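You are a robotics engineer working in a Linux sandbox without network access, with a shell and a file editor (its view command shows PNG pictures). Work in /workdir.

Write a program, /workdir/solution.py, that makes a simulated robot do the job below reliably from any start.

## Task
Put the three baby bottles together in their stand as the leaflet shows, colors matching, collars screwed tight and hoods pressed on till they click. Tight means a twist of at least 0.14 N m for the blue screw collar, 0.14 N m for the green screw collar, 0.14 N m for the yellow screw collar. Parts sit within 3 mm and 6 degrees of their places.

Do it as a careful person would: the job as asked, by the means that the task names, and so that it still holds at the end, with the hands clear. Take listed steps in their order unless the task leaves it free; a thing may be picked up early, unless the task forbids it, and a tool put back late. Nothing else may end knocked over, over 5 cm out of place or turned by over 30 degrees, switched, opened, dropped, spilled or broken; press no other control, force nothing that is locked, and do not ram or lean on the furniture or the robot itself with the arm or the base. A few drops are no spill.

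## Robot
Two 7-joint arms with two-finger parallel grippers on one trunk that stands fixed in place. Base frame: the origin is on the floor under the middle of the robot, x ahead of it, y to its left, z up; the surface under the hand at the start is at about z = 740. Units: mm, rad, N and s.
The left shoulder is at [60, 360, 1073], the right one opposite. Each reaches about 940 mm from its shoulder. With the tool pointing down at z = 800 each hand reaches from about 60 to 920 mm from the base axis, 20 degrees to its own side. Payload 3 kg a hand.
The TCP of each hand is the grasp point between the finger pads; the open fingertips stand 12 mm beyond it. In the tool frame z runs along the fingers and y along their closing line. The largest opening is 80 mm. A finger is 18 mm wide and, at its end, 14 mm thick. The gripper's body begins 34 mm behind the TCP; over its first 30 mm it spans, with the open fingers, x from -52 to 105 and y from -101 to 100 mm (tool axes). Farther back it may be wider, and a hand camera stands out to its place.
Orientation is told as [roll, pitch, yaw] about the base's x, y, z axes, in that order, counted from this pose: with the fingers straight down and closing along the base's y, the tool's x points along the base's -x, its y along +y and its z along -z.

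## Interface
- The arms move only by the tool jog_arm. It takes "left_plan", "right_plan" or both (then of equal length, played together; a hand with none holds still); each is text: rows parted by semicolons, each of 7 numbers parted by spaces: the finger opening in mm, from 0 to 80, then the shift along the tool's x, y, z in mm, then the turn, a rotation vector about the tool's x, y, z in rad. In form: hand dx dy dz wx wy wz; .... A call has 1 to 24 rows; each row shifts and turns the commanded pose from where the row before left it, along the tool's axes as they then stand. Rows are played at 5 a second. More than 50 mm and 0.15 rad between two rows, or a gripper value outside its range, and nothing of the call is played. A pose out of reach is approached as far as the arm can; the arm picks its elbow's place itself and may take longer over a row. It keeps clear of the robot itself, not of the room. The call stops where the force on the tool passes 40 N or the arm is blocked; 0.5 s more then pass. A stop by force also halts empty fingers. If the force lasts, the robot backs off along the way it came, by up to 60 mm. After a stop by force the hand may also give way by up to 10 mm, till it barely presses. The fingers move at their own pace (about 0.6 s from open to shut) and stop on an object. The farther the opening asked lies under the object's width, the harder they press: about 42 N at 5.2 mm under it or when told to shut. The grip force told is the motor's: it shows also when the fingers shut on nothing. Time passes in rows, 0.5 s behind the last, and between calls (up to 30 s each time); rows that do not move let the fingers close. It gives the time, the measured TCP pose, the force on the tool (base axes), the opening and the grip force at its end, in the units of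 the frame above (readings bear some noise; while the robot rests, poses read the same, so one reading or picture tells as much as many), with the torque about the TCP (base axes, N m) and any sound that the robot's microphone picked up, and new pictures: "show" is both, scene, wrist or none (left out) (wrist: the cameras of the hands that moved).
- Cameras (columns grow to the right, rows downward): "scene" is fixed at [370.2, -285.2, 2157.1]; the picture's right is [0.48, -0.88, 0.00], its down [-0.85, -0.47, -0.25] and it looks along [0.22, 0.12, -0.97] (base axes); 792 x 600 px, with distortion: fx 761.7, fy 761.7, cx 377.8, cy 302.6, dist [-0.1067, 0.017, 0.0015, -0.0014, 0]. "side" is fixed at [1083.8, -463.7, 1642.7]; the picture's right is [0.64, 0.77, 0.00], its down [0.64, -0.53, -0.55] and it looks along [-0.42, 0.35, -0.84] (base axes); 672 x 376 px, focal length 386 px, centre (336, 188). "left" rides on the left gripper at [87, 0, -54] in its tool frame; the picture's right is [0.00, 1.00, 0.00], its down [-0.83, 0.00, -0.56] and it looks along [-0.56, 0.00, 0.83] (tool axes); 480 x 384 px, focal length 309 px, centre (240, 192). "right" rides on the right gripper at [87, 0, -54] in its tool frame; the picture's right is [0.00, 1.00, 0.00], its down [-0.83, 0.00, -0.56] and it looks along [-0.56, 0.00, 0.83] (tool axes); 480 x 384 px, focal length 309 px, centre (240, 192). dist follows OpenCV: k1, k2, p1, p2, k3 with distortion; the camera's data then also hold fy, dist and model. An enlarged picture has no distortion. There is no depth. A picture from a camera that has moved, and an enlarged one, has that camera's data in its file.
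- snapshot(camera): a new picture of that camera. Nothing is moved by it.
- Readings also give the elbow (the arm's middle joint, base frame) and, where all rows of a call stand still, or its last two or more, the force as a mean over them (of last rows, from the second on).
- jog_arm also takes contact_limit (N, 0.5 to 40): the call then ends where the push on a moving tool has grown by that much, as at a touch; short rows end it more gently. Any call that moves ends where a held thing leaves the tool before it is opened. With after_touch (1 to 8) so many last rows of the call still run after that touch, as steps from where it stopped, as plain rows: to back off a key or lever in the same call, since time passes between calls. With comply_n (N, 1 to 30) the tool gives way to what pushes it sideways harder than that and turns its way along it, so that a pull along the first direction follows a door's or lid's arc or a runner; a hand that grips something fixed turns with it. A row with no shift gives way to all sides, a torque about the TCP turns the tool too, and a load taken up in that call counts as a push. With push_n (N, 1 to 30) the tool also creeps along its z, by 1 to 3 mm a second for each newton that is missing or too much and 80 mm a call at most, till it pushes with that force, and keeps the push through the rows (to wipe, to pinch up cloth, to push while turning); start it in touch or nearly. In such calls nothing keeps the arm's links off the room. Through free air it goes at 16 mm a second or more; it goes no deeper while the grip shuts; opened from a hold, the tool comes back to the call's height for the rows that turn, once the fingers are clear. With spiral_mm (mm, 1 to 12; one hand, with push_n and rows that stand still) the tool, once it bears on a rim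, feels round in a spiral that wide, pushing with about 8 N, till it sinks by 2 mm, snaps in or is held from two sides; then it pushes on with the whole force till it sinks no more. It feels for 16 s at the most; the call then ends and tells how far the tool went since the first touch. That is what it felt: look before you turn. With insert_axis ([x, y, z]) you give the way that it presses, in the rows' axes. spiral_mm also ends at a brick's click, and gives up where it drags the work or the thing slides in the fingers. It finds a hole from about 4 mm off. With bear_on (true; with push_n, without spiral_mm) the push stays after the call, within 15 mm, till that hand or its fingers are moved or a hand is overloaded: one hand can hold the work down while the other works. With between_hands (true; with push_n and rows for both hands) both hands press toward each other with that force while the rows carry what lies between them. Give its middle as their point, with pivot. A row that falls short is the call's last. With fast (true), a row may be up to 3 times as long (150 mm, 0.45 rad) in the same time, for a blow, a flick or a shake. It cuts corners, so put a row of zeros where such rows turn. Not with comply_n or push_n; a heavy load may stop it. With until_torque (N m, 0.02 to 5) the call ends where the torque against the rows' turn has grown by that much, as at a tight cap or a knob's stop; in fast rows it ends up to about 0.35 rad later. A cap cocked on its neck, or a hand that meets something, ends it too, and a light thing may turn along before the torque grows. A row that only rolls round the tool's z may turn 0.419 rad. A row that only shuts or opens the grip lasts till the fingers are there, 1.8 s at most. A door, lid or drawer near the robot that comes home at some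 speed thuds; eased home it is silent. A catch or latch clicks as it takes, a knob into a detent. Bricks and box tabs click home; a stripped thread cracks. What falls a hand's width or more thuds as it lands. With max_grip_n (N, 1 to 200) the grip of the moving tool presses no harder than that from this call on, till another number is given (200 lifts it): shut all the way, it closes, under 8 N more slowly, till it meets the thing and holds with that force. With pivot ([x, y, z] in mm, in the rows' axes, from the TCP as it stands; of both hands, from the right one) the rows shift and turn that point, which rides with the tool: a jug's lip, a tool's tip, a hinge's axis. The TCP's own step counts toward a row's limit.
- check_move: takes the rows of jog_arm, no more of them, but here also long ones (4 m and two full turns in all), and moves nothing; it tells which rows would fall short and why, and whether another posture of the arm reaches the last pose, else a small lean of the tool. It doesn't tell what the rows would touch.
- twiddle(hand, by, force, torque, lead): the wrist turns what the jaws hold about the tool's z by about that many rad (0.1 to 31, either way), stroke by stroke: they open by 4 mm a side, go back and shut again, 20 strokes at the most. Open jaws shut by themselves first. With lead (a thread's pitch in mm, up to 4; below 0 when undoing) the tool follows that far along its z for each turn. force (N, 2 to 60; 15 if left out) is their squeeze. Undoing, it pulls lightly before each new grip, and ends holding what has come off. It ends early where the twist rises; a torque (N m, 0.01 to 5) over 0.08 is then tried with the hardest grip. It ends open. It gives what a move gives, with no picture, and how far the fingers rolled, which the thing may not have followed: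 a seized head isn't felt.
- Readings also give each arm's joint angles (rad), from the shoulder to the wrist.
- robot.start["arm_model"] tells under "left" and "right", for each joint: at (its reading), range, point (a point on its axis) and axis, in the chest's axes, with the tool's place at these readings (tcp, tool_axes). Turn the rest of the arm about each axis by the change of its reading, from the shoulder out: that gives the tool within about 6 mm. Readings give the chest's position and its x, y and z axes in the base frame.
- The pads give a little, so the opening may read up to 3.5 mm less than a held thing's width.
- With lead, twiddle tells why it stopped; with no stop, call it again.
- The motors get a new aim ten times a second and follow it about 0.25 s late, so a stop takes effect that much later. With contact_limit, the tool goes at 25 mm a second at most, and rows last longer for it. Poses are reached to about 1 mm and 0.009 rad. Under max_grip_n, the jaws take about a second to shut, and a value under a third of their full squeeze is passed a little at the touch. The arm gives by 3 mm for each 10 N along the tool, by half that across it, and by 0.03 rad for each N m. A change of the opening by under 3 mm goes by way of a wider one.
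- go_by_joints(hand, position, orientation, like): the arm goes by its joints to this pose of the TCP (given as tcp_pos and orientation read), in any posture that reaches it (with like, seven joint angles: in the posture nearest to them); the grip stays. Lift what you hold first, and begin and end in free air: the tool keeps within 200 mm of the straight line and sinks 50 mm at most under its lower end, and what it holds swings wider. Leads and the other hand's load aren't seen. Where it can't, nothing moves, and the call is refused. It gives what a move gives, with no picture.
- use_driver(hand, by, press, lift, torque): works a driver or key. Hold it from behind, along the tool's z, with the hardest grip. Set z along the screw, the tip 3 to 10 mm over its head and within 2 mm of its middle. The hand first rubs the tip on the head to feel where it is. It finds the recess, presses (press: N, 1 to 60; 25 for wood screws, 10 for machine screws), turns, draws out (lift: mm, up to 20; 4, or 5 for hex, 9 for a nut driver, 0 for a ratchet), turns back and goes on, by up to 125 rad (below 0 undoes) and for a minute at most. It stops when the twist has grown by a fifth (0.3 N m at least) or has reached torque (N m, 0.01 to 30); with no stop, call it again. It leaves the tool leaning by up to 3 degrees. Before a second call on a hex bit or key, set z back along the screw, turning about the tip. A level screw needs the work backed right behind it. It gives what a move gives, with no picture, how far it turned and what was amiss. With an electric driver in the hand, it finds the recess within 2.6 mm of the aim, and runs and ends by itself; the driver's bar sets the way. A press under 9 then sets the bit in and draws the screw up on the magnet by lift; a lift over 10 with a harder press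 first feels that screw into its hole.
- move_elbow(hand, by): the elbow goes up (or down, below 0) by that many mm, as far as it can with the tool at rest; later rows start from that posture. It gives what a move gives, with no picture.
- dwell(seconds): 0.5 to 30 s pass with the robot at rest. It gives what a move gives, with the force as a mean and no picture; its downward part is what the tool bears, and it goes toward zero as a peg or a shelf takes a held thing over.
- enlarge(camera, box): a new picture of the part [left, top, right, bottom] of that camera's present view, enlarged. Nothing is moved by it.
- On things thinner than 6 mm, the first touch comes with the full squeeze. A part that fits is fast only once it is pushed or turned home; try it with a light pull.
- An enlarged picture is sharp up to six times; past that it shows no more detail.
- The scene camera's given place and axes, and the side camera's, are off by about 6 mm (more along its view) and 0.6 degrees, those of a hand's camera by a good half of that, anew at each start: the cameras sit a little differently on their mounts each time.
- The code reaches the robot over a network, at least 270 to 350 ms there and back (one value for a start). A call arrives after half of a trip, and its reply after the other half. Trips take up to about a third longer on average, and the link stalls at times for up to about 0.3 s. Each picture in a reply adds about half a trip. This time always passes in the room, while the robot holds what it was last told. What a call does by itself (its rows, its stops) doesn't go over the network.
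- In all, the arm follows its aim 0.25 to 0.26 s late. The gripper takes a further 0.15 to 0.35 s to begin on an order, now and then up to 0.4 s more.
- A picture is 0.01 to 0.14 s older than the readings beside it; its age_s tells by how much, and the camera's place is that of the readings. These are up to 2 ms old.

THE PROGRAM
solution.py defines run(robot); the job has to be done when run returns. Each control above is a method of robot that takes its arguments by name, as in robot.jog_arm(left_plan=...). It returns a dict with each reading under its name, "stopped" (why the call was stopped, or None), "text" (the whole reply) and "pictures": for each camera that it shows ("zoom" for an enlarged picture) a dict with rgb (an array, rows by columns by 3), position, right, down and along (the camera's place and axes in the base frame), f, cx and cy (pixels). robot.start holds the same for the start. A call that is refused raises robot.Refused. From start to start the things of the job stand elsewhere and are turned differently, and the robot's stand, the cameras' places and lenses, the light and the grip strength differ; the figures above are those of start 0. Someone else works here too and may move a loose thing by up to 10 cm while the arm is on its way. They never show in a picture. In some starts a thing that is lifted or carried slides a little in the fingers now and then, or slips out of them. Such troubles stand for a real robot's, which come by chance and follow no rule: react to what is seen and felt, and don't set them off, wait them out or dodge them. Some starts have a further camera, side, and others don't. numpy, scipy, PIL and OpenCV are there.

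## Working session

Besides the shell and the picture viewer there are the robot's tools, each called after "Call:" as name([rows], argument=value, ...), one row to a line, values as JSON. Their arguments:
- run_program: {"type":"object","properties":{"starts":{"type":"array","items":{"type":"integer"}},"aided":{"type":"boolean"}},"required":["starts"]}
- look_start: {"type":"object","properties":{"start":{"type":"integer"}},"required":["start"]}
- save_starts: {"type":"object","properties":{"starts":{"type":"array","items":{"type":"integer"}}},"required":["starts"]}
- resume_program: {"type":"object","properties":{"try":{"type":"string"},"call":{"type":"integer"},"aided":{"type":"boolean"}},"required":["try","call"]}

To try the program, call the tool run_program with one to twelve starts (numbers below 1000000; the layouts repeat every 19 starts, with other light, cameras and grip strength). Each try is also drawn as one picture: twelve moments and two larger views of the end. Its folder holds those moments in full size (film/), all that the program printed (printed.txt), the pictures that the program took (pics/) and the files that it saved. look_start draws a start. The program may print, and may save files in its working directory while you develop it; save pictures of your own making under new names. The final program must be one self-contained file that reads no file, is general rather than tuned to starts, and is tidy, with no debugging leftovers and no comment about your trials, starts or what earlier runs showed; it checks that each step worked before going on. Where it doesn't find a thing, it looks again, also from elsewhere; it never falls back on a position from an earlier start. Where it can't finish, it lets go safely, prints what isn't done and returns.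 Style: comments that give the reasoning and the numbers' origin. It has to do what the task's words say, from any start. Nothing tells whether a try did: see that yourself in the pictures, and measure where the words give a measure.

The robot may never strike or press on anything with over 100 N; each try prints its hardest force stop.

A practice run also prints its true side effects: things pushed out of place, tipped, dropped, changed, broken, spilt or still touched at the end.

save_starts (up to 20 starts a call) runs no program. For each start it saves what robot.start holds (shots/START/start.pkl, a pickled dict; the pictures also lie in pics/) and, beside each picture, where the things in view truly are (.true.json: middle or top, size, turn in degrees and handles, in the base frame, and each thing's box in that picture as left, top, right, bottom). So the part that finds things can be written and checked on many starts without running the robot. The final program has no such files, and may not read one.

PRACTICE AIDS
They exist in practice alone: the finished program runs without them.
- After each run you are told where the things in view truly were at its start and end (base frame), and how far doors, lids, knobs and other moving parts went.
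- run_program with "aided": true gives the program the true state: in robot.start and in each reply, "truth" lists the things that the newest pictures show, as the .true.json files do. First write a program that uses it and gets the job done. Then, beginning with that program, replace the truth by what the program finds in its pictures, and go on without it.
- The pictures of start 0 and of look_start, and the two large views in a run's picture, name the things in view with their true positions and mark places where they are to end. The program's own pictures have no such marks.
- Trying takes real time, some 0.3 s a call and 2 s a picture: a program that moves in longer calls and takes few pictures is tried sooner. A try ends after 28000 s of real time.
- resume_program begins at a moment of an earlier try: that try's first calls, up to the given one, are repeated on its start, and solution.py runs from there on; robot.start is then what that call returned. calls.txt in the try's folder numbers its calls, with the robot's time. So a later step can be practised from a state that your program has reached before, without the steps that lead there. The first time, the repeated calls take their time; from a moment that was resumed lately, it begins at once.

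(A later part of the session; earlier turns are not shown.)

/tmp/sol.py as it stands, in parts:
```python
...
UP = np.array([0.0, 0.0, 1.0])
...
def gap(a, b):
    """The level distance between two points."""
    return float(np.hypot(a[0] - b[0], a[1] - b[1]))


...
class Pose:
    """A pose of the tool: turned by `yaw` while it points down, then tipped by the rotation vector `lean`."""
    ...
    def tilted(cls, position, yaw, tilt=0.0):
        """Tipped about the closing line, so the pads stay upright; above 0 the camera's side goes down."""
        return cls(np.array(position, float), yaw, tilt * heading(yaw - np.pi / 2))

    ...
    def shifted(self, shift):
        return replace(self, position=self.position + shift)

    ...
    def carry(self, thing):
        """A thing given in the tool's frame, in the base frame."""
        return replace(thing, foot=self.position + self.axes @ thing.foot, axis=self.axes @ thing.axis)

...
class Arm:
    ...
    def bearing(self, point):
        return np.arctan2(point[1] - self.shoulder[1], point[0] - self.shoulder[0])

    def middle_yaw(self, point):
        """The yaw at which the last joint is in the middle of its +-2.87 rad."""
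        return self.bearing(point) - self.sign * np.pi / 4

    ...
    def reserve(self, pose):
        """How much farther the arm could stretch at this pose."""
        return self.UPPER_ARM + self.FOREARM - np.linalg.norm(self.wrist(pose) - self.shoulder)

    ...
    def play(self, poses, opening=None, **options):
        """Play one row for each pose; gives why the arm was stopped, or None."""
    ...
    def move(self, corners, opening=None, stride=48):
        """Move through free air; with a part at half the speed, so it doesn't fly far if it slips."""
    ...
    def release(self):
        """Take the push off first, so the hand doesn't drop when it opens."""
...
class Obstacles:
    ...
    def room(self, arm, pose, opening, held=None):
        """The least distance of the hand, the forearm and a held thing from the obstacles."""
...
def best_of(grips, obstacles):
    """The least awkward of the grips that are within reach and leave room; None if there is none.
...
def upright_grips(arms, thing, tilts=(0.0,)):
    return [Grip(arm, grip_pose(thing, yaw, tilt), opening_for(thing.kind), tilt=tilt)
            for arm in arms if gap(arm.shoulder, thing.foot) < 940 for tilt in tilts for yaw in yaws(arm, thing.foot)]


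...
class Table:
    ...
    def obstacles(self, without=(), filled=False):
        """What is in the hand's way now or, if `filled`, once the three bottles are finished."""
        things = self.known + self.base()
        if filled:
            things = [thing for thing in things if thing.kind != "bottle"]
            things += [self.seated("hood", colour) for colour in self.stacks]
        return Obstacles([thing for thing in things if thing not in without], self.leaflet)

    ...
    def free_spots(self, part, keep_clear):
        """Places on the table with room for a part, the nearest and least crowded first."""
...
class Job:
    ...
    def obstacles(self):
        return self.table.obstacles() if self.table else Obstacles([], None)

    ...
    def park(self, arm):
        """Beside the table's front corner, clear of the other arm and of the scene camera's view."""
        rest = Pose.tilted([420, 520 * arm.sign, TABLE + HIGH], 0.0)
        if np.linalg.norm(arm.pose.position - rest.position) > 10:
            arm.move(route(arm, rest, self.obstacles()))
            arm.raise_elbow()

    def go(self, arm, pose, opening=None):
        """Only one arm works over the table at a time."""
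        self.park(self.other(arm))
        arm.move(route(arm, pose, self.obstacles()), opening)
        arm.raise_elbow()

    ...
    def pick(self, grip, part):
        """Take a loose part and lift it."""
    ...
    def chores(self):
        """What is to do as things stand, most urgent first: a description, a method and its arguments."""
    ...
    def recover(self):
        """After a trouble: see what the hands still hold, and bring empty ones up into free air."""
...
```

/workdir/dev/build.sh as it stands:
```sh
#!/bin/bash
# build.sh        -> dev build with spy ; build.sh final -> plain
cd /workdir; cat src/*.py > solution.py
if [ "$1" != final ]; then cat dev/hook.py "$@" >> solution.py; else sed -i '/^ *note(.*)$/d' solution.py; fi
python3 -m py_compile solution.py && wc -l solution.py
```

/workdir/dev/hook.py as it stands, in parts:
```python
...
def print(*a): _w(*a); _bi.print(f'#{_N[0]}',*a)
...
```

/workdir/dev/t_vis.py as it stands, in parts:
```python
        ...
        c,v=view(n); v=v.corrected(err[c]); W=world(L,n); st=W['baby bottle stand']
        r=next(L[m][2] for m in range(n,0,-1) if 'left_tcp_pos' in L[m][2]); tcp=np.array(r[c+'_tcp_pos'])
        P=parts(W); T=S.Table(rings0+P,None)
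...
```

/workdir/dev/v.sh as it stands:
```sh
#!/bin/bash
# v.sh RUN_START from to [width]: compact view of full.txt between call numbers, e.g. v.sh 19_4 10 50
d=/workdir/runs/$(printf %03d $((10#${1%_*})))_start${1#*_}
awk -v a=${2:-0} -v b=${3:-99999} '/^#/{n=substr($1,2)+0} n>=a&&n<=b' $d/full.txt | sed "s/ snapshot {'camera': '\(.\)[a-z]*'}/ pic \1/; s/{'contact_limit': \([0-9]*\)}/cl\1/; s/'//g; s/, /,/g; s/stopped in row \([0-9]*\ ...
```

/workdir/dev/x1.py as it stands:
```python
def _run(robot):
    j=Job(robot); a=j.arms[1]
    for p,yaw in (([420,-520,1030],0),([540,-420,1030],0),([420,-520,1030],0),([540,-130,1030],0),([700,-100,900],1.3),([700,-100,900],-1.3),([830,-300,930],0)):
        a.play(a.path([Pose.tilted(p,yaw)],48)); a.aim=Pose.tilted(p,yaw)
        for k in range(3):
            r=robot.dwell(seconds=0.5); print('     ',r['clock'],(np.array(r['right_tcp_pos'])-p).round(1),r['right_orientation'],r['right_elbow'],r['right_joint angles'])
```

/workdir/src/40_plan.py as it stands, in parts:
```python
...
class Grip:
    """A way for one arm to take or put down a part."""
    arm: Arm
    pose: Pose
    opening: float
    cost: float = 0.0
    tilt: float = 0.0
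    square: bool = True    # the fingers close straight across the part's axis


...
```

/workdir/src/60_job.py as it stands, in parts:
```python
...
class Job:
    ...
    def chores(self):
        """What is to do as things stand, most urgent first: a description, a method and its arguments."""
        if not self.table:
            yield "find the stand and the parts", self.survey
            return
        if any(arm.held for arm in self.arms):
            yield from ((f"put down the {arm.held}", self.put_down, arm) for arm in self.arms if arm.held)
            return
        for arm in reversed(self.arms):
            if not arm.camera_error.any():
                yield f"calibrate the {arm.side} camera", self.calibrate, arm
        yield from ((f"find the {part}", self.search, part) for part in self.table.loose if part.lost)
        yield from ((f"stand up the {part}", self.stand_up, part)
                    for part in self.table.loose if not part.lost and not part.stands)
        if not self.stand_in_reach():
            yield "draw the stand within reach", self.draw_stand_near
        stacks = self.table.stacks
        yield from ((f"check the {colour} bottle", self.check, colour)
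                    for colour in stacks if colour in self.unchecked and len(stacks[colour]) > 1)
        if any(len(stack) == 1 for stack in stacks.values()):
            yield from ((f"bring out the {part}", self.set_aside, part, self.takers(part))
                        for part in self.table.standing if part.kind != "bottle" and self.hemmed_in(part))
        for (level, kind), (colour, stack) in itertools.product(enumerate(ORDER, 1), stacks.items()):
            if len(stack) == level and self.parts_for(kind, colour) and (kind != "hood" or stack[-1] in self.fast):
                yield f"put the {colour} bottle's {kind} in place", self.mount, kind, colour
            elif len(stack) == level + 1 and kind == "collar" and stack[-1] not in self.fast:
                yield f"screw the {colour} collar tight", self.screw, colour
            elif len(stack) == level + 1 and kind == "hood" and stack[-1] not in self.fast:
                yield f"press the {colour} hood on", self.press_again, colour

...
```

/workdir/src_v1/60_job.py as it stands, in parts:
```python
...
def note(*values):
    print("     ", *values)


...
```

View /workdir/dev/sheet.png

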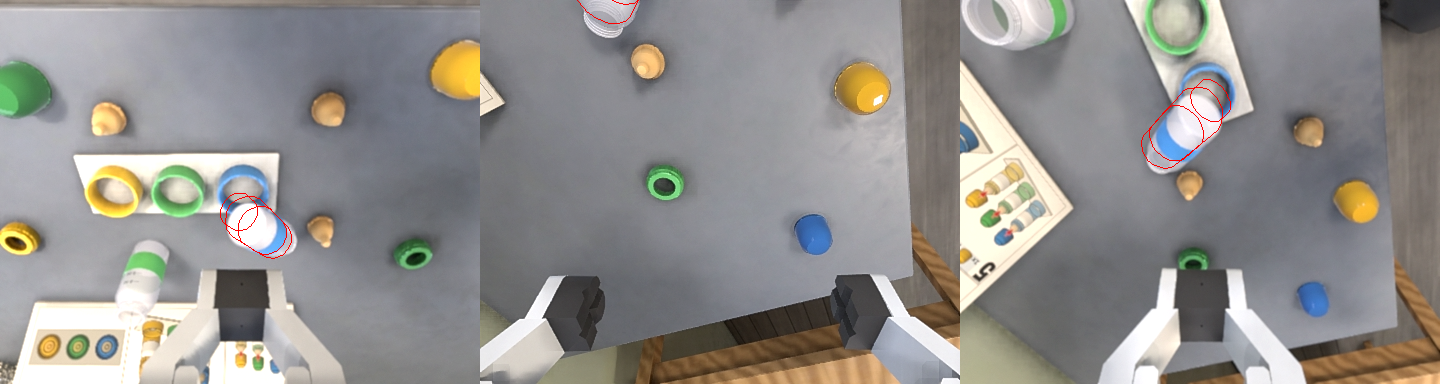

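```bash
cd /workdir/dev; cat > y1.py <<'EOF'

# deliberate drops
def _chores(job, allowed):
    fails=collections.Counter()
    for _ in range(30):
        ch=next((c for c in job.chores() if fails[c[0]]<3),None)
        if not ch or not ch[0].startswith(allowed): return
        note('CHORE',ch[0])
        try: ch[1](*ch[2:])
        except Trouble as t: print(ch[0],':',t); fails[ch[0]]+=1; job.recover(); job.unchecked.clear()
_A=('find','calib','put down','stand up')
def _run(robot):
    job=Job(robot); _chores(job,_A)
    seed=int(abs(robot.start['left_tcp_pos'][0]*10+robot.start['right_tcp_pos'][1]*1000))
    rng=np.random.default_rng(seed)
    kinds=list(rng.permutation(['bottle','hood','collar','nipple']))
    for kind in kinds:
        opts=[(best_of(upright_grips(job.arms,p),job.table.obstacles([p])),p) for p in job.table.standing if p.kind==kind]
        opts=[o for o in opts if o[0]]
        if not opts: continue
        grip,part=min(opts,key=lambda o:o[0].cost+gap(o[1].foot,[700,0])/200); arm=grip.arm
        try:
            job.pick(grip,part)
            spots=[f for f in job.table.free_spots(part,()) if 620<f[0]<760 and gap(f,arm.shoulder)<760 and gap(f,arm.shoulder)>560]
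            spot=max(spots[:60],key=lambda f:min(gap(f,t.foot) for t in job.table.known))
            tilt={'bottle':-0.9,'hood':-1.3,'collar':-1.45,'nipple':-1.3}[kind]
            for h in range({'bottle':100,'hood':50,'collar':70,'nipple':50}[kind],260,10):
                c=[Pose.tilted(spot+h*UP,y,tilt) for y in arm.bearing(spot)+np.array([2.0,-2.0,1.57,-1.57,2.3*-arm.sign,1.2,-1.2]) if abs(y-arm.middle_yaw(spot))<2.5]
                c=[p for p in c if arm.reserve(p)>20 and all(job.obstacles().room(arm,replace(p,lean=s*p.lean),70,arm.held)>10 for s in (0,.5,1))]
                if c: break
            pose=c[0]; job.go(arm,replace(pose,lean=0*UP)); arm.move([pose])
            job.table.loose.append(replace(arm.pose.carry(arm.held),lost=True)); arm.release(); arm.play([arm.aim]*3)
            arm.move([arm.aim.shifted(90*UP)]); arm.move([replace(arm.aim,lean=0*UP)])
            print('DROPPED',part,h)
        except Trouble as t: print('exp',t); job.recover()
        _chores(job,_A)
    for a in job.arms: job.park(a)
EOF
./build.sh dev/y1.py
```

```text
2026 solution.py
```

Call:
run_program(starts=[3,4,7,13], aided=true)

```text
start 3: the program ran to its end; ended at 619 s after 248 calls; force stops 0; side effects: none; picture: runs/020_start3/film.png
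truly, at the start (base frame, mm): baby bottle stand middle [707.0, -40.0, 754.0], turned -103.0 degrees; blue baby bottle middle [603.0, 140.0, 794.0], turned -56.0 degrees; bottle nipple middle [606.0, 322.0, 761.0], turned 21.0 degrees; green baby bottle middle [859.0, -379.0, 794.0], turned 58.0 degrees; bottle nipple middle [558.0, -255.0, 761.0], turned 164.0 degrees; yellow baby bottle middle [767.0, -239.0, 794.0], turned 143.0 degrees; bottle nipple middle [571.0, 32.0, 761.0], turned -174.0 degrees; blue screw collar middle [611.0, -490.0, 748.0], turned -70.0 degrees; blue bottle hood middle [718.0, 136.0, 762.0], turned 144.0 degrees; green screw collar middle [857.0, 211.0, 748.0], turned -177.0 degrees; green bottle hood middle [631.0, -349.0, 762.0], turned -10.0 degrees; yellow screw collar middle [587.0, -117.0, 748.0], turned -138.0 degrees; yellow bottle hood middle [745.0, 259.0, 762.0], turned -76.0 degrees; leaflet middle [938.0, -76.0, 873.0], turned -85.0 degrees
truly, at the end (base frame, mm): baby bottle stand middle [707.0, -40.0, 754.0], turned -103.0 degrees; blue baby bottle middle [606.0, 99.0, 794.0], turned 49.0 degrees; bottle nipple middle [606.0, 322.0, 761.0], turned 21.0 degrees; green baby bottle middle [859.0, -379.0, 794.0], turned 58.0 degrees; bottle nipple middle [612.0, 14.0, 761.0], turned -119.0 degrees; yellow baby bottle middle [767.0, -239.0, 794.0], turned 143.0 degrees; bottle nipple middle [571.0, 32.0, 761.0], turned -174.0 degrees; blue screw collar middle [633.0, 182.0, 748.0], turned 49.0 degrees; blue bottle hood middle [718.0, 136.0, 762.0], turned 144.0 degrees; green screw collar middle [857.0, 211.0, 748.0], turned -177.0 degrees; green bottle hood middle [631.0, -349.0, 762.0], turned -10.0 degrees; yellow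 screw collar middle [587.0, -117.0, 748.0], turned -138.0 degrees; yellow bottle hood middle [592.0, -42.0, 762.0], turned 172.0 degrees
#40 EVENT [677, -245, 822, 51] -> blue bottle [660, -223, 765] t90
#43 DROPPED blue bottle 100
#100 DROPPED yellow hood 50
#149 EVENT [636, -468, 810, 83] -> blue collar [629, -506, 748] t180
#152 DROPPED blue collar 70
#206 DROPPED nipple 60
#231 EVENT [620, 13, 919, 58] -> nipple [611, 14, 761] t1
#234 stand up the nipple : the nipple slipped in the left hand
#248 cpu 73 wall 729

start 4: the program ran to its end; ended at 448 s after 172 calls; force stops 0; side effects: none; picture: runs/020_start4/film.png
truly, at the start (base frame, mm): baby bottle stand middle [747.0, -113.0, 754.0], turned -102.0 degrees; blue baby bottle middle [581.0, -158.0, 794.0], turned 122.0 degrees; bottle nipple middle [820.0, 51.0, 761.0], turned -91.0 degrees; green baby bottle middle [561.0, -338.0, 794.0], turned 91.0 degrees; bottle nipple middle [608.0, -406.0, 761.0], turned -88.0 degrees; yellow baby bottle middle [767.0, -561.0, 794.0], turned -106.0 degrees; bottle nipple middle [768.0, -331.0, 761.0], turned 116.0 degrees; blue screw collar middle [741.0, -398.0, 748.0], turned 86.0 degrees; blue bottle hood middle [577.0, 253.0, 762.0], turned 101.0 degrees; green screw collar middle [696.0, 175.0, 748.0], turned -161.0 degrees; green bottle hood middle [637.0, -554.0, 762.0], turned -147.0 degrees; yellow screw collar middle [582.0, -248.0, 748.0], turned 47.0 degrees; yellow bottle hood middle [684.0, 62.0, 762.0], turned 147.0 degrees
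truly, at the end (base frame, mm): baby bottle stand middle [747.0, -113.0, 754.0], turned -102.0 degrees; blue baby bottle middle [705.0, 211.0, 794.0], turned 36.0 degrees; bottle nipple middle [820.0, 51.0, 761.0], turned -91.0 degrees; green baby bottle middle [561.0, -338.0, 794.0], turned 91.0 degrees; bottle nipple middle [608.0, -406.0, 761.0], turned -88.0 degrees; yellow baby bottle middle [767.0, -561.0, 794.0], turned -106.0 degrees; bottle nipple middle [693.0, -326.0, 761.0], turned -121.0 degrees; blue screw collar middle [741.0, -398.0, 748.0], turned 86.0 degrees; blue bottle hood middle [577.0, 253.0, 762.0], turned 101.0 degrees; green screw collar middle [620.0, -14.0, 748.0], turned -62.0 degrees; green bottle hood middle [637.0, -554.0, 762.0], turned -147.0 degrees; yellow screw collar middle [582.0, -248.0, 748.0], turned 47.0 degrees; yellow bottle hood middle [620.0, -98.0, 762.0], turned 7.0 degrees
#36 EVENT [682, 187, 819, 83] -> green collar [636, 133, 749] t178
#39 DROPPED green collar 80
#87 EVENT [695, 201, 798, 14] -> blue bottle [706, 210, 795] t2
#90 DROPPED blue bottle 100
#109 EVENT [689, -295, 818, 74] -> nipple [693, -325, 762] t3
#112 DROPPED nipple 80
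#135 DROPPED yellow hood 50
#172 cpu 49 wall 544

start 7: the program ran to its end; ended at 648 s after 244 calls; force stops 0; side effects: none; picture: runs/020_start7/film.png
truly, at the start (base frame, mm): baby bottle stand middle [726.0, -170.0, 754.0], turned -94.0 degrees; blue baby bottle middle [893.0, 163.0, 794.0], turned -121.0 degrees; bottle nipple middle [831.0, -179.0, 761.0], turned -107.0 degrees; green baby bottle middle [643.0, -420.0, 794.0], turned 10.0 degrees; bottle nipple middle [843.0, -291.0, 761.0], turned 90.0 degrees; yellow baby bottle middle [732.0, -346.0, 794.0], turned 153.0 degrees; bottle nipple middle [650.0, 39.0, 761.0], turned -36.0 degrees; blue screw collar middle [686.0, -524.0, 748.0], turned -166.0 degrees; blue bottle hood middle [696.0, 120.0, 762.0], turned -22.0 degrees; green screw collar middle [760.0, 20.0, 748.0], turned -6.0 degrees; green bottle hood middle [797.0, -496.0, 762.0], turned 88.0 degrees; yellow screw collar middle [827.0, -379.0, 748.0], turned -88.0 degrees; yellow bottle hood middle [711.0, 256.0, 762.0], turned 91.0 degrees
truly, at the end (base frame, mm): baby bottle stand middle [726.0, -170.0, 754.0], turned -94.0 degrees; blue baby bottle middle [893.0, 163.0, 794.0], turned -121.0 degrees; bottle nipple middle [831.0, -179.0, 761.0], turned -107.0 degrees; green baby bottle middle [643.0, -420.0, 794.0], turned 10.0 degrees; bottle nipple middle [843.0, -291.0, 761.0], turned 90.0 degrees; yellow baby bottle middle [745.0, -377.0, 794.0], turned 6.0 degrees; bottle nipple middle [661.0, 14.0, 761.0], turned 75.0 degrees; blue screw collar middle [686.0, -524.0, 748.0], turned -166.0 degrees; blue bottle hood middle [690.0, 98.0, 762.0], turned 104.0 degrees; green screw collar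 middle [732.0, 27.0, 748.0], turned -108.0 degrees; green bottle hood middle [797.0, -496.0, 762.0], turned 88.0 degrees; yellow screw collar middle [827.0, -379.0, 748.0], turned -88.0 degrees; yellow bottle hood middle [711.0, 256.0, 762.0], turned 91.0 degrees
#51 EVENT [654, -53, 808, 83] -> green collar [630, -70, 748] t180
#54 DROPPED green collar 70
#104 EVENT [728, -373, 822, 52] -> yellow bottle [705, -348, 766] t88
#107 DROPPED yellow bottle 100
#131 EVENT [737, -387, 798, 14] -> yellow bottle [745, -377, 794] t0
#154 DROPPED blue hood 70
#206 DROPPED nipple 50
#244 cpu 102 wall 754

start 13: the program ran to its end; ended at 546 s after 214 calls; force stops 0; side effects: none; picture: runs/020_start13/film.png
truly, at the start (base frame, mm): baby bottle stand middle [703.0, 18.0, 754.0], turned -90.0 degrees; blue baby bottle middle [597.0, 264.0, 794.0], turned -10.0 degrees; bottle nipple middle [699.0, 262.0, 761.0], turned -39.0 degrees; green baby bottle middle [763.0, -196.0, 794.0], turned 87.0 degrees; bottle nipple middle [647.0, -240.0, 761.0], turned -83.0 degrees; yellow baby bottle middle [785.0, -303.0, 794.0], turned 6.0 degrees; bottle nipple middle [788.0, 83.0, 761.0], turned -93.0 degrees; blue screw collar middle [633.0, -162.0, 748.0], turned 129.0 degrees; blue bottle hood middle [579.0, 376.0, 762.0], turned 118.0 degrees; green screw collar middle [576.0, 55.0, 748.0], turned 15.0 degrees; green bottle hood middle [683.0, -342.0, 762.0], turned -9.0 degrees; yellow screw collar middle [569.0, -288.0, 748.0], turned 99.0 degrees; yellow bottle hood middle [779.0, 226.0, 762.0], turned -123.0 degrees
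truly, at the end (base frame, mm): baby bottle stand middle [703.0, 18.0, 754.0], turned -90.0 degrees; blue baby bottle middle [632.0, 246.0, 794.0], turned -34.0 degrees; bottle nipple middle [699.0, 262.0, 761.0], turned -39.0 degrees; green baby bottle middle [763.0, -196.0, 794.0], turned 87.0 degrees; bottle nipple middle [647.0, -240.0, 761.0], turned -83.0 degrees; yellow baby bottle middle [785.0, -303.0, 794.0], turned 6.0 degrees; bottle nipple middle [586.0, -24.0, 761.0], turned -31.0 degrees; blue screw collar middle [592.0, 155.0, 748.0], turned 31.0 degrees; blue bottle hood middle [579.0, 376.0, 762.0], turned 118.0 degrees; green screw collar middle [576.0, 55.0, 748.0], turned 15.0 degrees; green bottle hood middle [683.0, -342.0, 762.0], turned -9.0 degrees; yellow screw collar middle [569.0, -288.0, 748.0], turned 99.0 degrees; yellow bottle hood middle [593.0, -98.0, 762.0], turned -33.0 degrees
#34 EVENT [788, 82, 776, 0] -> nipple [682, 179, 752] t109
#34 exp the nipple slipped in the left hand
#94 EVENT [636, 170, 809, 74] -> yellow hood [625, 136, 762] t173
#97 DROPPED yellow hood 70
#149 EVENT [638, 175, 829, 83] -> blue collar [593, 127, 748] t180
#152 DROPPED blue collar 90
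#201 EVENT [597, 264, 810, 0] -> blue bottle [632, 246, 794] t0
#201 exp the blue bottle slipped in the left hand
#214 cpu 65 wall 656
```

```bash
cd /workdir/dev; ./v.sh 20_3 43 100 210 | cut -c1-230; for s in 3 4 7 13; do grep -E "survey|camera|locate|put " ../runs/020_start$s/full.txt | grep -v -e CHORE -e "^#" | cut -c1-200; done
```

```text
#43 move/_run r n=9 p=[662.5,-223.9,928.9] o=[0.0,0.0,2.224] F=[0.2,-0.8,-0.1] Tz=0.0 w=62.2
DROPPED blue bottle 100
 CHORE find the blue bottle
#44 move/go r n=20 p=[571.6,-296.1,1029.3] o=[0.003,0.0,0.125] F=[-0.2,-0.2,-0.1] Tz=0.01 w=79.8
#45 pic r
 stand {blue: np.float64(0.88),green: np.float64(0.99),yellow: np.float64(0.99)} [-0.2 -0.5] 0.015
#46 move/go r n=13 p=[637.1,-180.6,928.5] o=[0.002,-0.004,-0.995] F=[0.9,-1.3,0.1] Tz=0.0 w=79.8
#47 pic r
#48 move/go r n=11 p=[609.9,-246.0,929.6] o=[0.0,-0.003,0.206] F=[-0.5,0.5,0.1] Tz=-0.02 w=79.8
#49 pic r
#50 move/go r n=11 p=[661.9,-296.8,929.9] o=[0.003,0.002,1.405] F=[-0.5,0.3,-0.2] Tz=0.01 w=79.8
#51 pic r
 locate blue bottle [ 672. -233. 760.] [ 658.8 -220.7 764.7] [-0.61 0.79 0.03] 0.86
 CHORE stand up the blue bottle
 fallen grip right Pose(position=array([ 667.3123458 ,-231.82601143, 764.20631226]),yaw=np.float64(2.2272909172087867),lean=array([0.,0.,0.])) 5.887242907391526 True
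#52 move/go r n=11 p=[667.8,-232.2,833.0] o=[-0.003,0.005,2.231] F=[0.9,0.1,0.1] Tz=-0.02 w=62.9
#53 pic r
#54 feel/approach r n=7 cl4 p=[664.5,-230.3,784.1] o=[-0.002,0.005,2.229] F=[-0.5,0.2,-0.1] Tz=-0.01 w=62.9
#55 feel/approach r n=3 cl4 p=[666.6,-231.1,779.2] o=[-0.002,0.005,2.229] F=[-0.8,0.0,-1.1] Tz=-0.01 w=62.9
#56 feel/approach r n=8 cl4 p=[665.7,-232.0,765.3] o=[-0.002,0.005,2.229] F=[-0.3,-0.2,0.3] Tz=0.06 w=62.9
#57 grip/close_on r n=1 {g: 25} p=[665.9,-232.4,765.3] o=[0.0,0.003,2.231] F=[-0.4,-0.6,0.4] Tz=0.01 w=47.3
#58 move/pick r n=3 p=[665.8,-232.9,780.1] o=[0.0,0.003,2.231] F=[1.0,0.1,-0.2] Tz=0.03 w=47.3 | blue bottle [659,-224,779] t90
#59 move/go r n=16 p=[621.0,-0.7,848.5] o=[0.0,0.002,1.571] F=[-0.1,0.4,-0.8] Tz=-0.04 w=47.4 | blue bottle [621,10,848] t90
#60 move/hand_over r n=8 p=[620.0,-1.4,848.3] o=[0.002,-0.768,1.566] F=[-0.6,-0.8,-0.7] Tz=0.0 w=47.4 | blue bottle [620,7,855] t46
#61 pic r
 grip [0.06,0.2,-0.27,-0.0,-0.01] [0.89]
 grip [-0.0] [0.84]
#62 move/hand_over l n=16 p=[622.7,134.2,990.3] o=[0.003,0.003,-1.571] F=[0.1,0.2,1.0] Tz=-0.01 w=63.1
#63 move/hand_over l n=10 p=[621.6,70.7,920.2] o=[-0.003,-0.766,-1.567] F=[0.4,-0.9,-0.1] Tz=0.03 w=63.1
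#64 feel/approach l n=4 cl4 p=[619.1,59.4,911.7] o=[-0.003,-0.764,-1.57] F=[0.3,-0.2,-0.1] Tz=0.01 w=63.1
#65 feel/approach l n=3 cl4 p=[619.4,54.3,903.4] o=[-0.003,-0.764,-1.57] F=[0.7,0.4,0.6] Tz=0.01 w=63.1
#66 feel/approach l n=3 cl4 p=[620.4,51.0,902.7] o=[-0.003,-0.764,-1.57] F=[-0.2,0.2,-0.3] Tz=-0.02 w=63.1
#67 feel/approach l n=12 cl4 p=[620.1,31.0,880.1] o=[-0.003,-0.764,-1.57] F=[0.3,-1.2,0.9] Tz=0.0 w=63.1
#68 grip/hand_over l n=1 {g: 25} p=[620.1,31.1,880.2] o=[-0.003,-0.764,-1.57] F=[-0.1,-0.7,0.1] Tz=0.01 w=47.6
#69 grip/release r n=1 {g: 200} p=[619.7,-1.4,848.2] o=[0.002,-0.766,1.565] F=[-0.3,0.1,0.7] Tz=0.0 w=61.3
#70 move/hand_over r n=6 p=[617.8,-105.7,956.2] o=[0.002,-0.766,1.565] F=[-0.8,-0.3,-0.1] Tz=-0.02 w=61.3
#71 move/hand_over r n=8 p=[619.5,-106.0,956.9] o=[0.0,-0.004,1.567] F=[0.8,0.9,0.2] Tz=0.0 w=61.3
#72 move/hand_over l n=8 p=[621.3,30.2,880.5] o=[0.002,0.002,-1.569] F=[-0.5,-0.1,0.0] Tz=-0.05 w=47.4 | blue bottle [621,30,846] t3
#73 move/park r n=16 p=[420.5,-521.1,1027.2] o=[0.002,-0.002,-0.002] F=[0.2,-0.7,0.1] Tz=-0.04 w=61.3
#74 move/go l n=12 p=[606.7,97.0,895.2] o=[0.003,0.005,-0.483] F=[-0.1,1.0,0.1] Tz=0.03 w=47.4 | blue bottle [607,97,860] t2
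#75 move_elbow {hand: left,by: 34.01596666721912}
#76 pic l
 grip [0.85,-0.71,2.05,0.03,-0.05] [0.99]
 grip [-2.1] [0.35]
#77 move/lower l n=3 p=[607.8,97.7,894.9] o=[0.024,0.047,-0.482] F=[-1.0,0.0,-0.6] Tz=-0.02 w=47.4 | blue bottle [607,99,860] t0
#78 feel/approach l n=7 cl4 p=[606.2,97.7,846.0] o=[0.024,0.045,-0.482] F=[0.7,0.1,-0.1] Tz=-0.01 w=47.4 | blue bottle [605,98,811] t0
#79 feel/approach l n=3 cl4 p=[606.8,99.0,840.1] o=[0.024,0.047,-0.482] F=[0.1,-0.3,-1.3] Tz=0.0 w=47.4 | blue bottle [606,100,805] t0
#80 feel/approach l n=6 cl4 p=[607.0,97.7,830.0] o=[0.025,0.045,-0.481] F=[-0.7,-0.7,0.7] Tz=0.01 w=47.4 | blue bottle [606,98,795] t0
#81 feel/lower l n=21 cl3 p=[607.2,97.7,829.3] o=[0.025,0.045,-0.481] F=[0.5,-0.1,0.1] Tz=-0.02 w=47.4 STOP r3 force
 put 2.8 0.0
#82 grip/release l n=1 {g: 200} p=[607.2,97.7,829.3] o=[0.025,0.045,-0.481] F=[-0.1,0.7,-0.2] Tz=0.03 w=61.4
#83 move/let_go l n=6 p=[608.1,99.4,899.7] o=[0.025,0.045,-0.481] F=[-0.3,0.6,-0.2] Tz=-0.03 w=61.4
#84 pic l
#85 move/go l n=10 p=[745.0,260.1,837.4] o=[0.003,0.004,-0.181] F=[-0.4,-0.6,0.6] Tz=0.02 w=61.4
#86 pic l
#87 feel/approach l n=8 cl4 p=[748.6,258.5,784.1] o=[0.003,0.004,-0.181] F=[-0.1,-0.2,0.3] Tz=-0.02 w=61.4
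#88 feel/approach l n=3 cl4 p=[746.3,258.9,779.7] o=[0.003,0.004,-0.181] F=[0.2,0.1,-0.1] Tz=-0.01 w=61.4
#89 feel/approach l n=7 cl4 p=[746.3,259.3,767.5] o=[0.003,0.004,-0.181] F=[0.1,0.0,0.0] Tz=-0.01 w=61.4
#90 feel/close_on l n=3 cl4 p=[745.2,259.1,766.1] o=[0.003,0.004,-0.181] F=[0.4,-0.4,-0.1] Tz=0.01 w=61.4
#91 grip/close_on l n=1 {g: 25} p=[745.3,259.1,765.6] o=[0.003,0.004,-0.181] F=[0.1,0.0,0.4] Tz=0.0 w=47.8
#92 pic l
 held [-1.9 -0.2 25.6] [ 0.6 -0.2 0. ] 0.78
#93 move/pick l n=3 p=[746.1,259.4,780.7] o=[0.003,0.004,-0.181] F=[-0.2,-0.2,-0.9] Tz=0.03 w=47.8 | yellow hood [746,260,778] t1
#94 move/go l n=16 p=[731.9,266.5,790.2] o=[0.001,0.002,1.433] F=[0.5,0.0,-0.4] Tz=0.01 w=47.8 | yellow hood [732,267,787] t0
#95 move_elbow {hand: left,by: 50.36394666319484}
#96 move/_run l n=12 p=[730.9,266.0,790.6] o=[-0.002,1.295,1.428] F=[0.8,0.4,0.0] Tz=-0.01 w=47.8 | yellow hood [730,263,790] t74
#97 grip/release l n=1 {g: 200} p=[730.9,265.9,790.6] o=[-0.002,1.293,1.428] F=[0.1,0.0,-0.1] Tz=0.02 w=61.8 | yellow hood [738,287,764] t123
#98 _run/run l n=3 p=[730.8,265.9,790.6] o=[-0.002,1.293,1.428] F=[0.6,-0.7,-0.2] Tz=0.02 w=61.8
#99 move/_run l n=4 p=[732.1,266.1,881.8] o=[0.01,1.297,1.44] F=[0.2,1.4,0.4] Tz=-0.01 w=61.8
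#100 move/_run l n=12 p=[732.4,266.1,880.9] o=[0.0,0.0,1.428] F=[-0.6,0.1,1.0] Tz=0.01 w=61.8
DROPPED yellow hood 50
 CHORE find the yellow hood
      survey 4 [] Leaflet(middle=array([841.84634553, -76.79943016, 740.        ]), facing=np.float64(0.07853981633974483))
      camera [0.564, -0.773, 0.393, 0.001, 0.005, 0.004]
      camera [1.981, 1.194, -0.077, -0.0, 0.002, 0.001]
      locate blue bottle [ 672. -233.  760.] [ 658.8 -220.7  764.7] [-0.61  0.79  0.03] 0.86
      put 2.8 0.0
      locate yellow hood [744. 284. 760.] [738.8 287.4 764. ] [ 0.05  0.84 -0.54] 0.9
      put 0.8 0.01
      locate blue collar [ 624. -503.  760.] [ 629.4 -505.2  748.2] [-0. -0. -1.] 0.86
      put 0.3 0.0
      locate nipple [ 643. -225.  760.] [ 644.6 -221.7  752.1] [-0.79  0.54 -0.3 ] 0.89
      locate nipple [608.  17. 760.] [612.3  14.2 762. ] [-0.01  0.    1.  ] 0.94
      survey 4 [] Leaflet(middle=array([ 900.15956695, -101.2717855 ,  740.        ]), facing=np.float64(-0.15707963267948966))
      camera [1.958, -0.957, -4.429, 0.011, -0.002, -0.0]
      camera [0.499, 0.193, -0.906, -0.001, -0.004, 0.0]
      locate green collar [629. 135. 760.] [634.6 132.7 747.9] [-0. -0. -1.] 0.88
      put -1.3 0.0
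      locate blue bottle [698. 212. 760.] [704.1 211.1 795.9] [-0.    0.01  1.  ] 0.91
      locate nipple [ 687. -326.  760.] [ 693.3 -325.8  759.7] [-0.   -0.01  1.  ] 0.96
      locate yellow hood [634. 101. 760.] [628.3 101.2 762.8] [-0.92 -0.28 -0.25] 0.94
      put -0.7 0.0
      survey 4 [('collar', 'blue')] Leaflet(middle=array([974.09390808, -94.39328782, 740.        ]), facing=np.float64(-0.2617993877991494))
      survey 5 [('collar', 'blue')] Leaflet(middle=array([974.09390808, -94.39328782, 740.        ]), facing=np.float64(-0.2617993877991494))
      survey 6 [('collar', 'blue')] Leaflet(middle=array([974.09390808, -94.39328782, 740.        ]), facing=np.float64(-0.2617993877991494))
      survey 7 [('collar', 'blue')] Leaflet(middle=array([973.0586319 , -98.25699113, 740.        ]), facing=np.float64(-0.2617993877991494))
      survey 8 [('collar', 'blue')] Leaflet(middle=array([976.16446044, -86.66588121, 740.        ]), facing=np.float64(-0.2617993877991494))
      survey 9 [('collar', 'blue')] Leaflet(middle=array([976.16446044, -86.66588121, 740.        ]), facing=np.float64(-0.2617993877991494))
      survey 10 [] Leaflet(middle=array([976.16446044, -86.66588121, 740.        ]), facing=np.float64(-0.2617993877991494))
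      camera [1.97, -0.616, 2.322, 0.0, -0.0, 0.003]
      camera [-5.019, 1.734, -2.189, 0.005, -0.001, 0.001]
      locate green collar [626. -72. 760.] [630.1 -70.1 748.3] [ 0.  0. -1.] 0.81
      put -0.1 0.0
      locate yellow bottle [ 729. -356.  760.] [ 701.2 -348.3  765.4] [-0.48  0.88  0.05] 0.77
      put 4.2 0.28
      locate yellow bottle [ 739. -376.  760.] [ 745.1 -376.4  795.9] [-0.02  0.    1.  ] 0.84
      locate blue hood [688. 124. 760.] [681.  128.7 761.7] [ 0.04  0.01 -1.  ] 0.78
      put -1.0 0.0
      locate nipple [638. -29. 760.] [639.5 -25.2 752.1] [-0.92  0.3  -0.27] 0.86
      put -0.9 0.01
      survey 4 [] Leaflet(middle=array([889.7668733 ,  78.12351194, 740.        ]), facing=np.float64(-0.2879793265790644))
      camera [-0.948, 0.152, -1.819, 0.003, 0.001, 0.006]
      camera [3.232, 1.705, 1.983, -0.002, 0.004, 0.001]
      locate nipple [677. 177. 760.] [682.1 179.5 750.9] [-0.18  0.78 -0.6 ] 0.54
      put 5.0 0.01
      locate nipple [581. -27. 760.] [585.3 -23.6 761.4] [-0.01  0.    1.  ] 0.95
      locate yellow hood [632. 130. 760.] [623.9 134.1 761.8] [-0. -0. -1.] 0.77
      put 1.2 0.0
      locate blue collar [588. 132. 760.] [593.  128.2 748.2] [-0.01  0.03 -1.  ] 0.81
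      put 0.5 0.0
      locate blue bottle [624. 248. 760.] [632.1 246.7 796.1] [-0.01  0.    1.  ] 0.89
```

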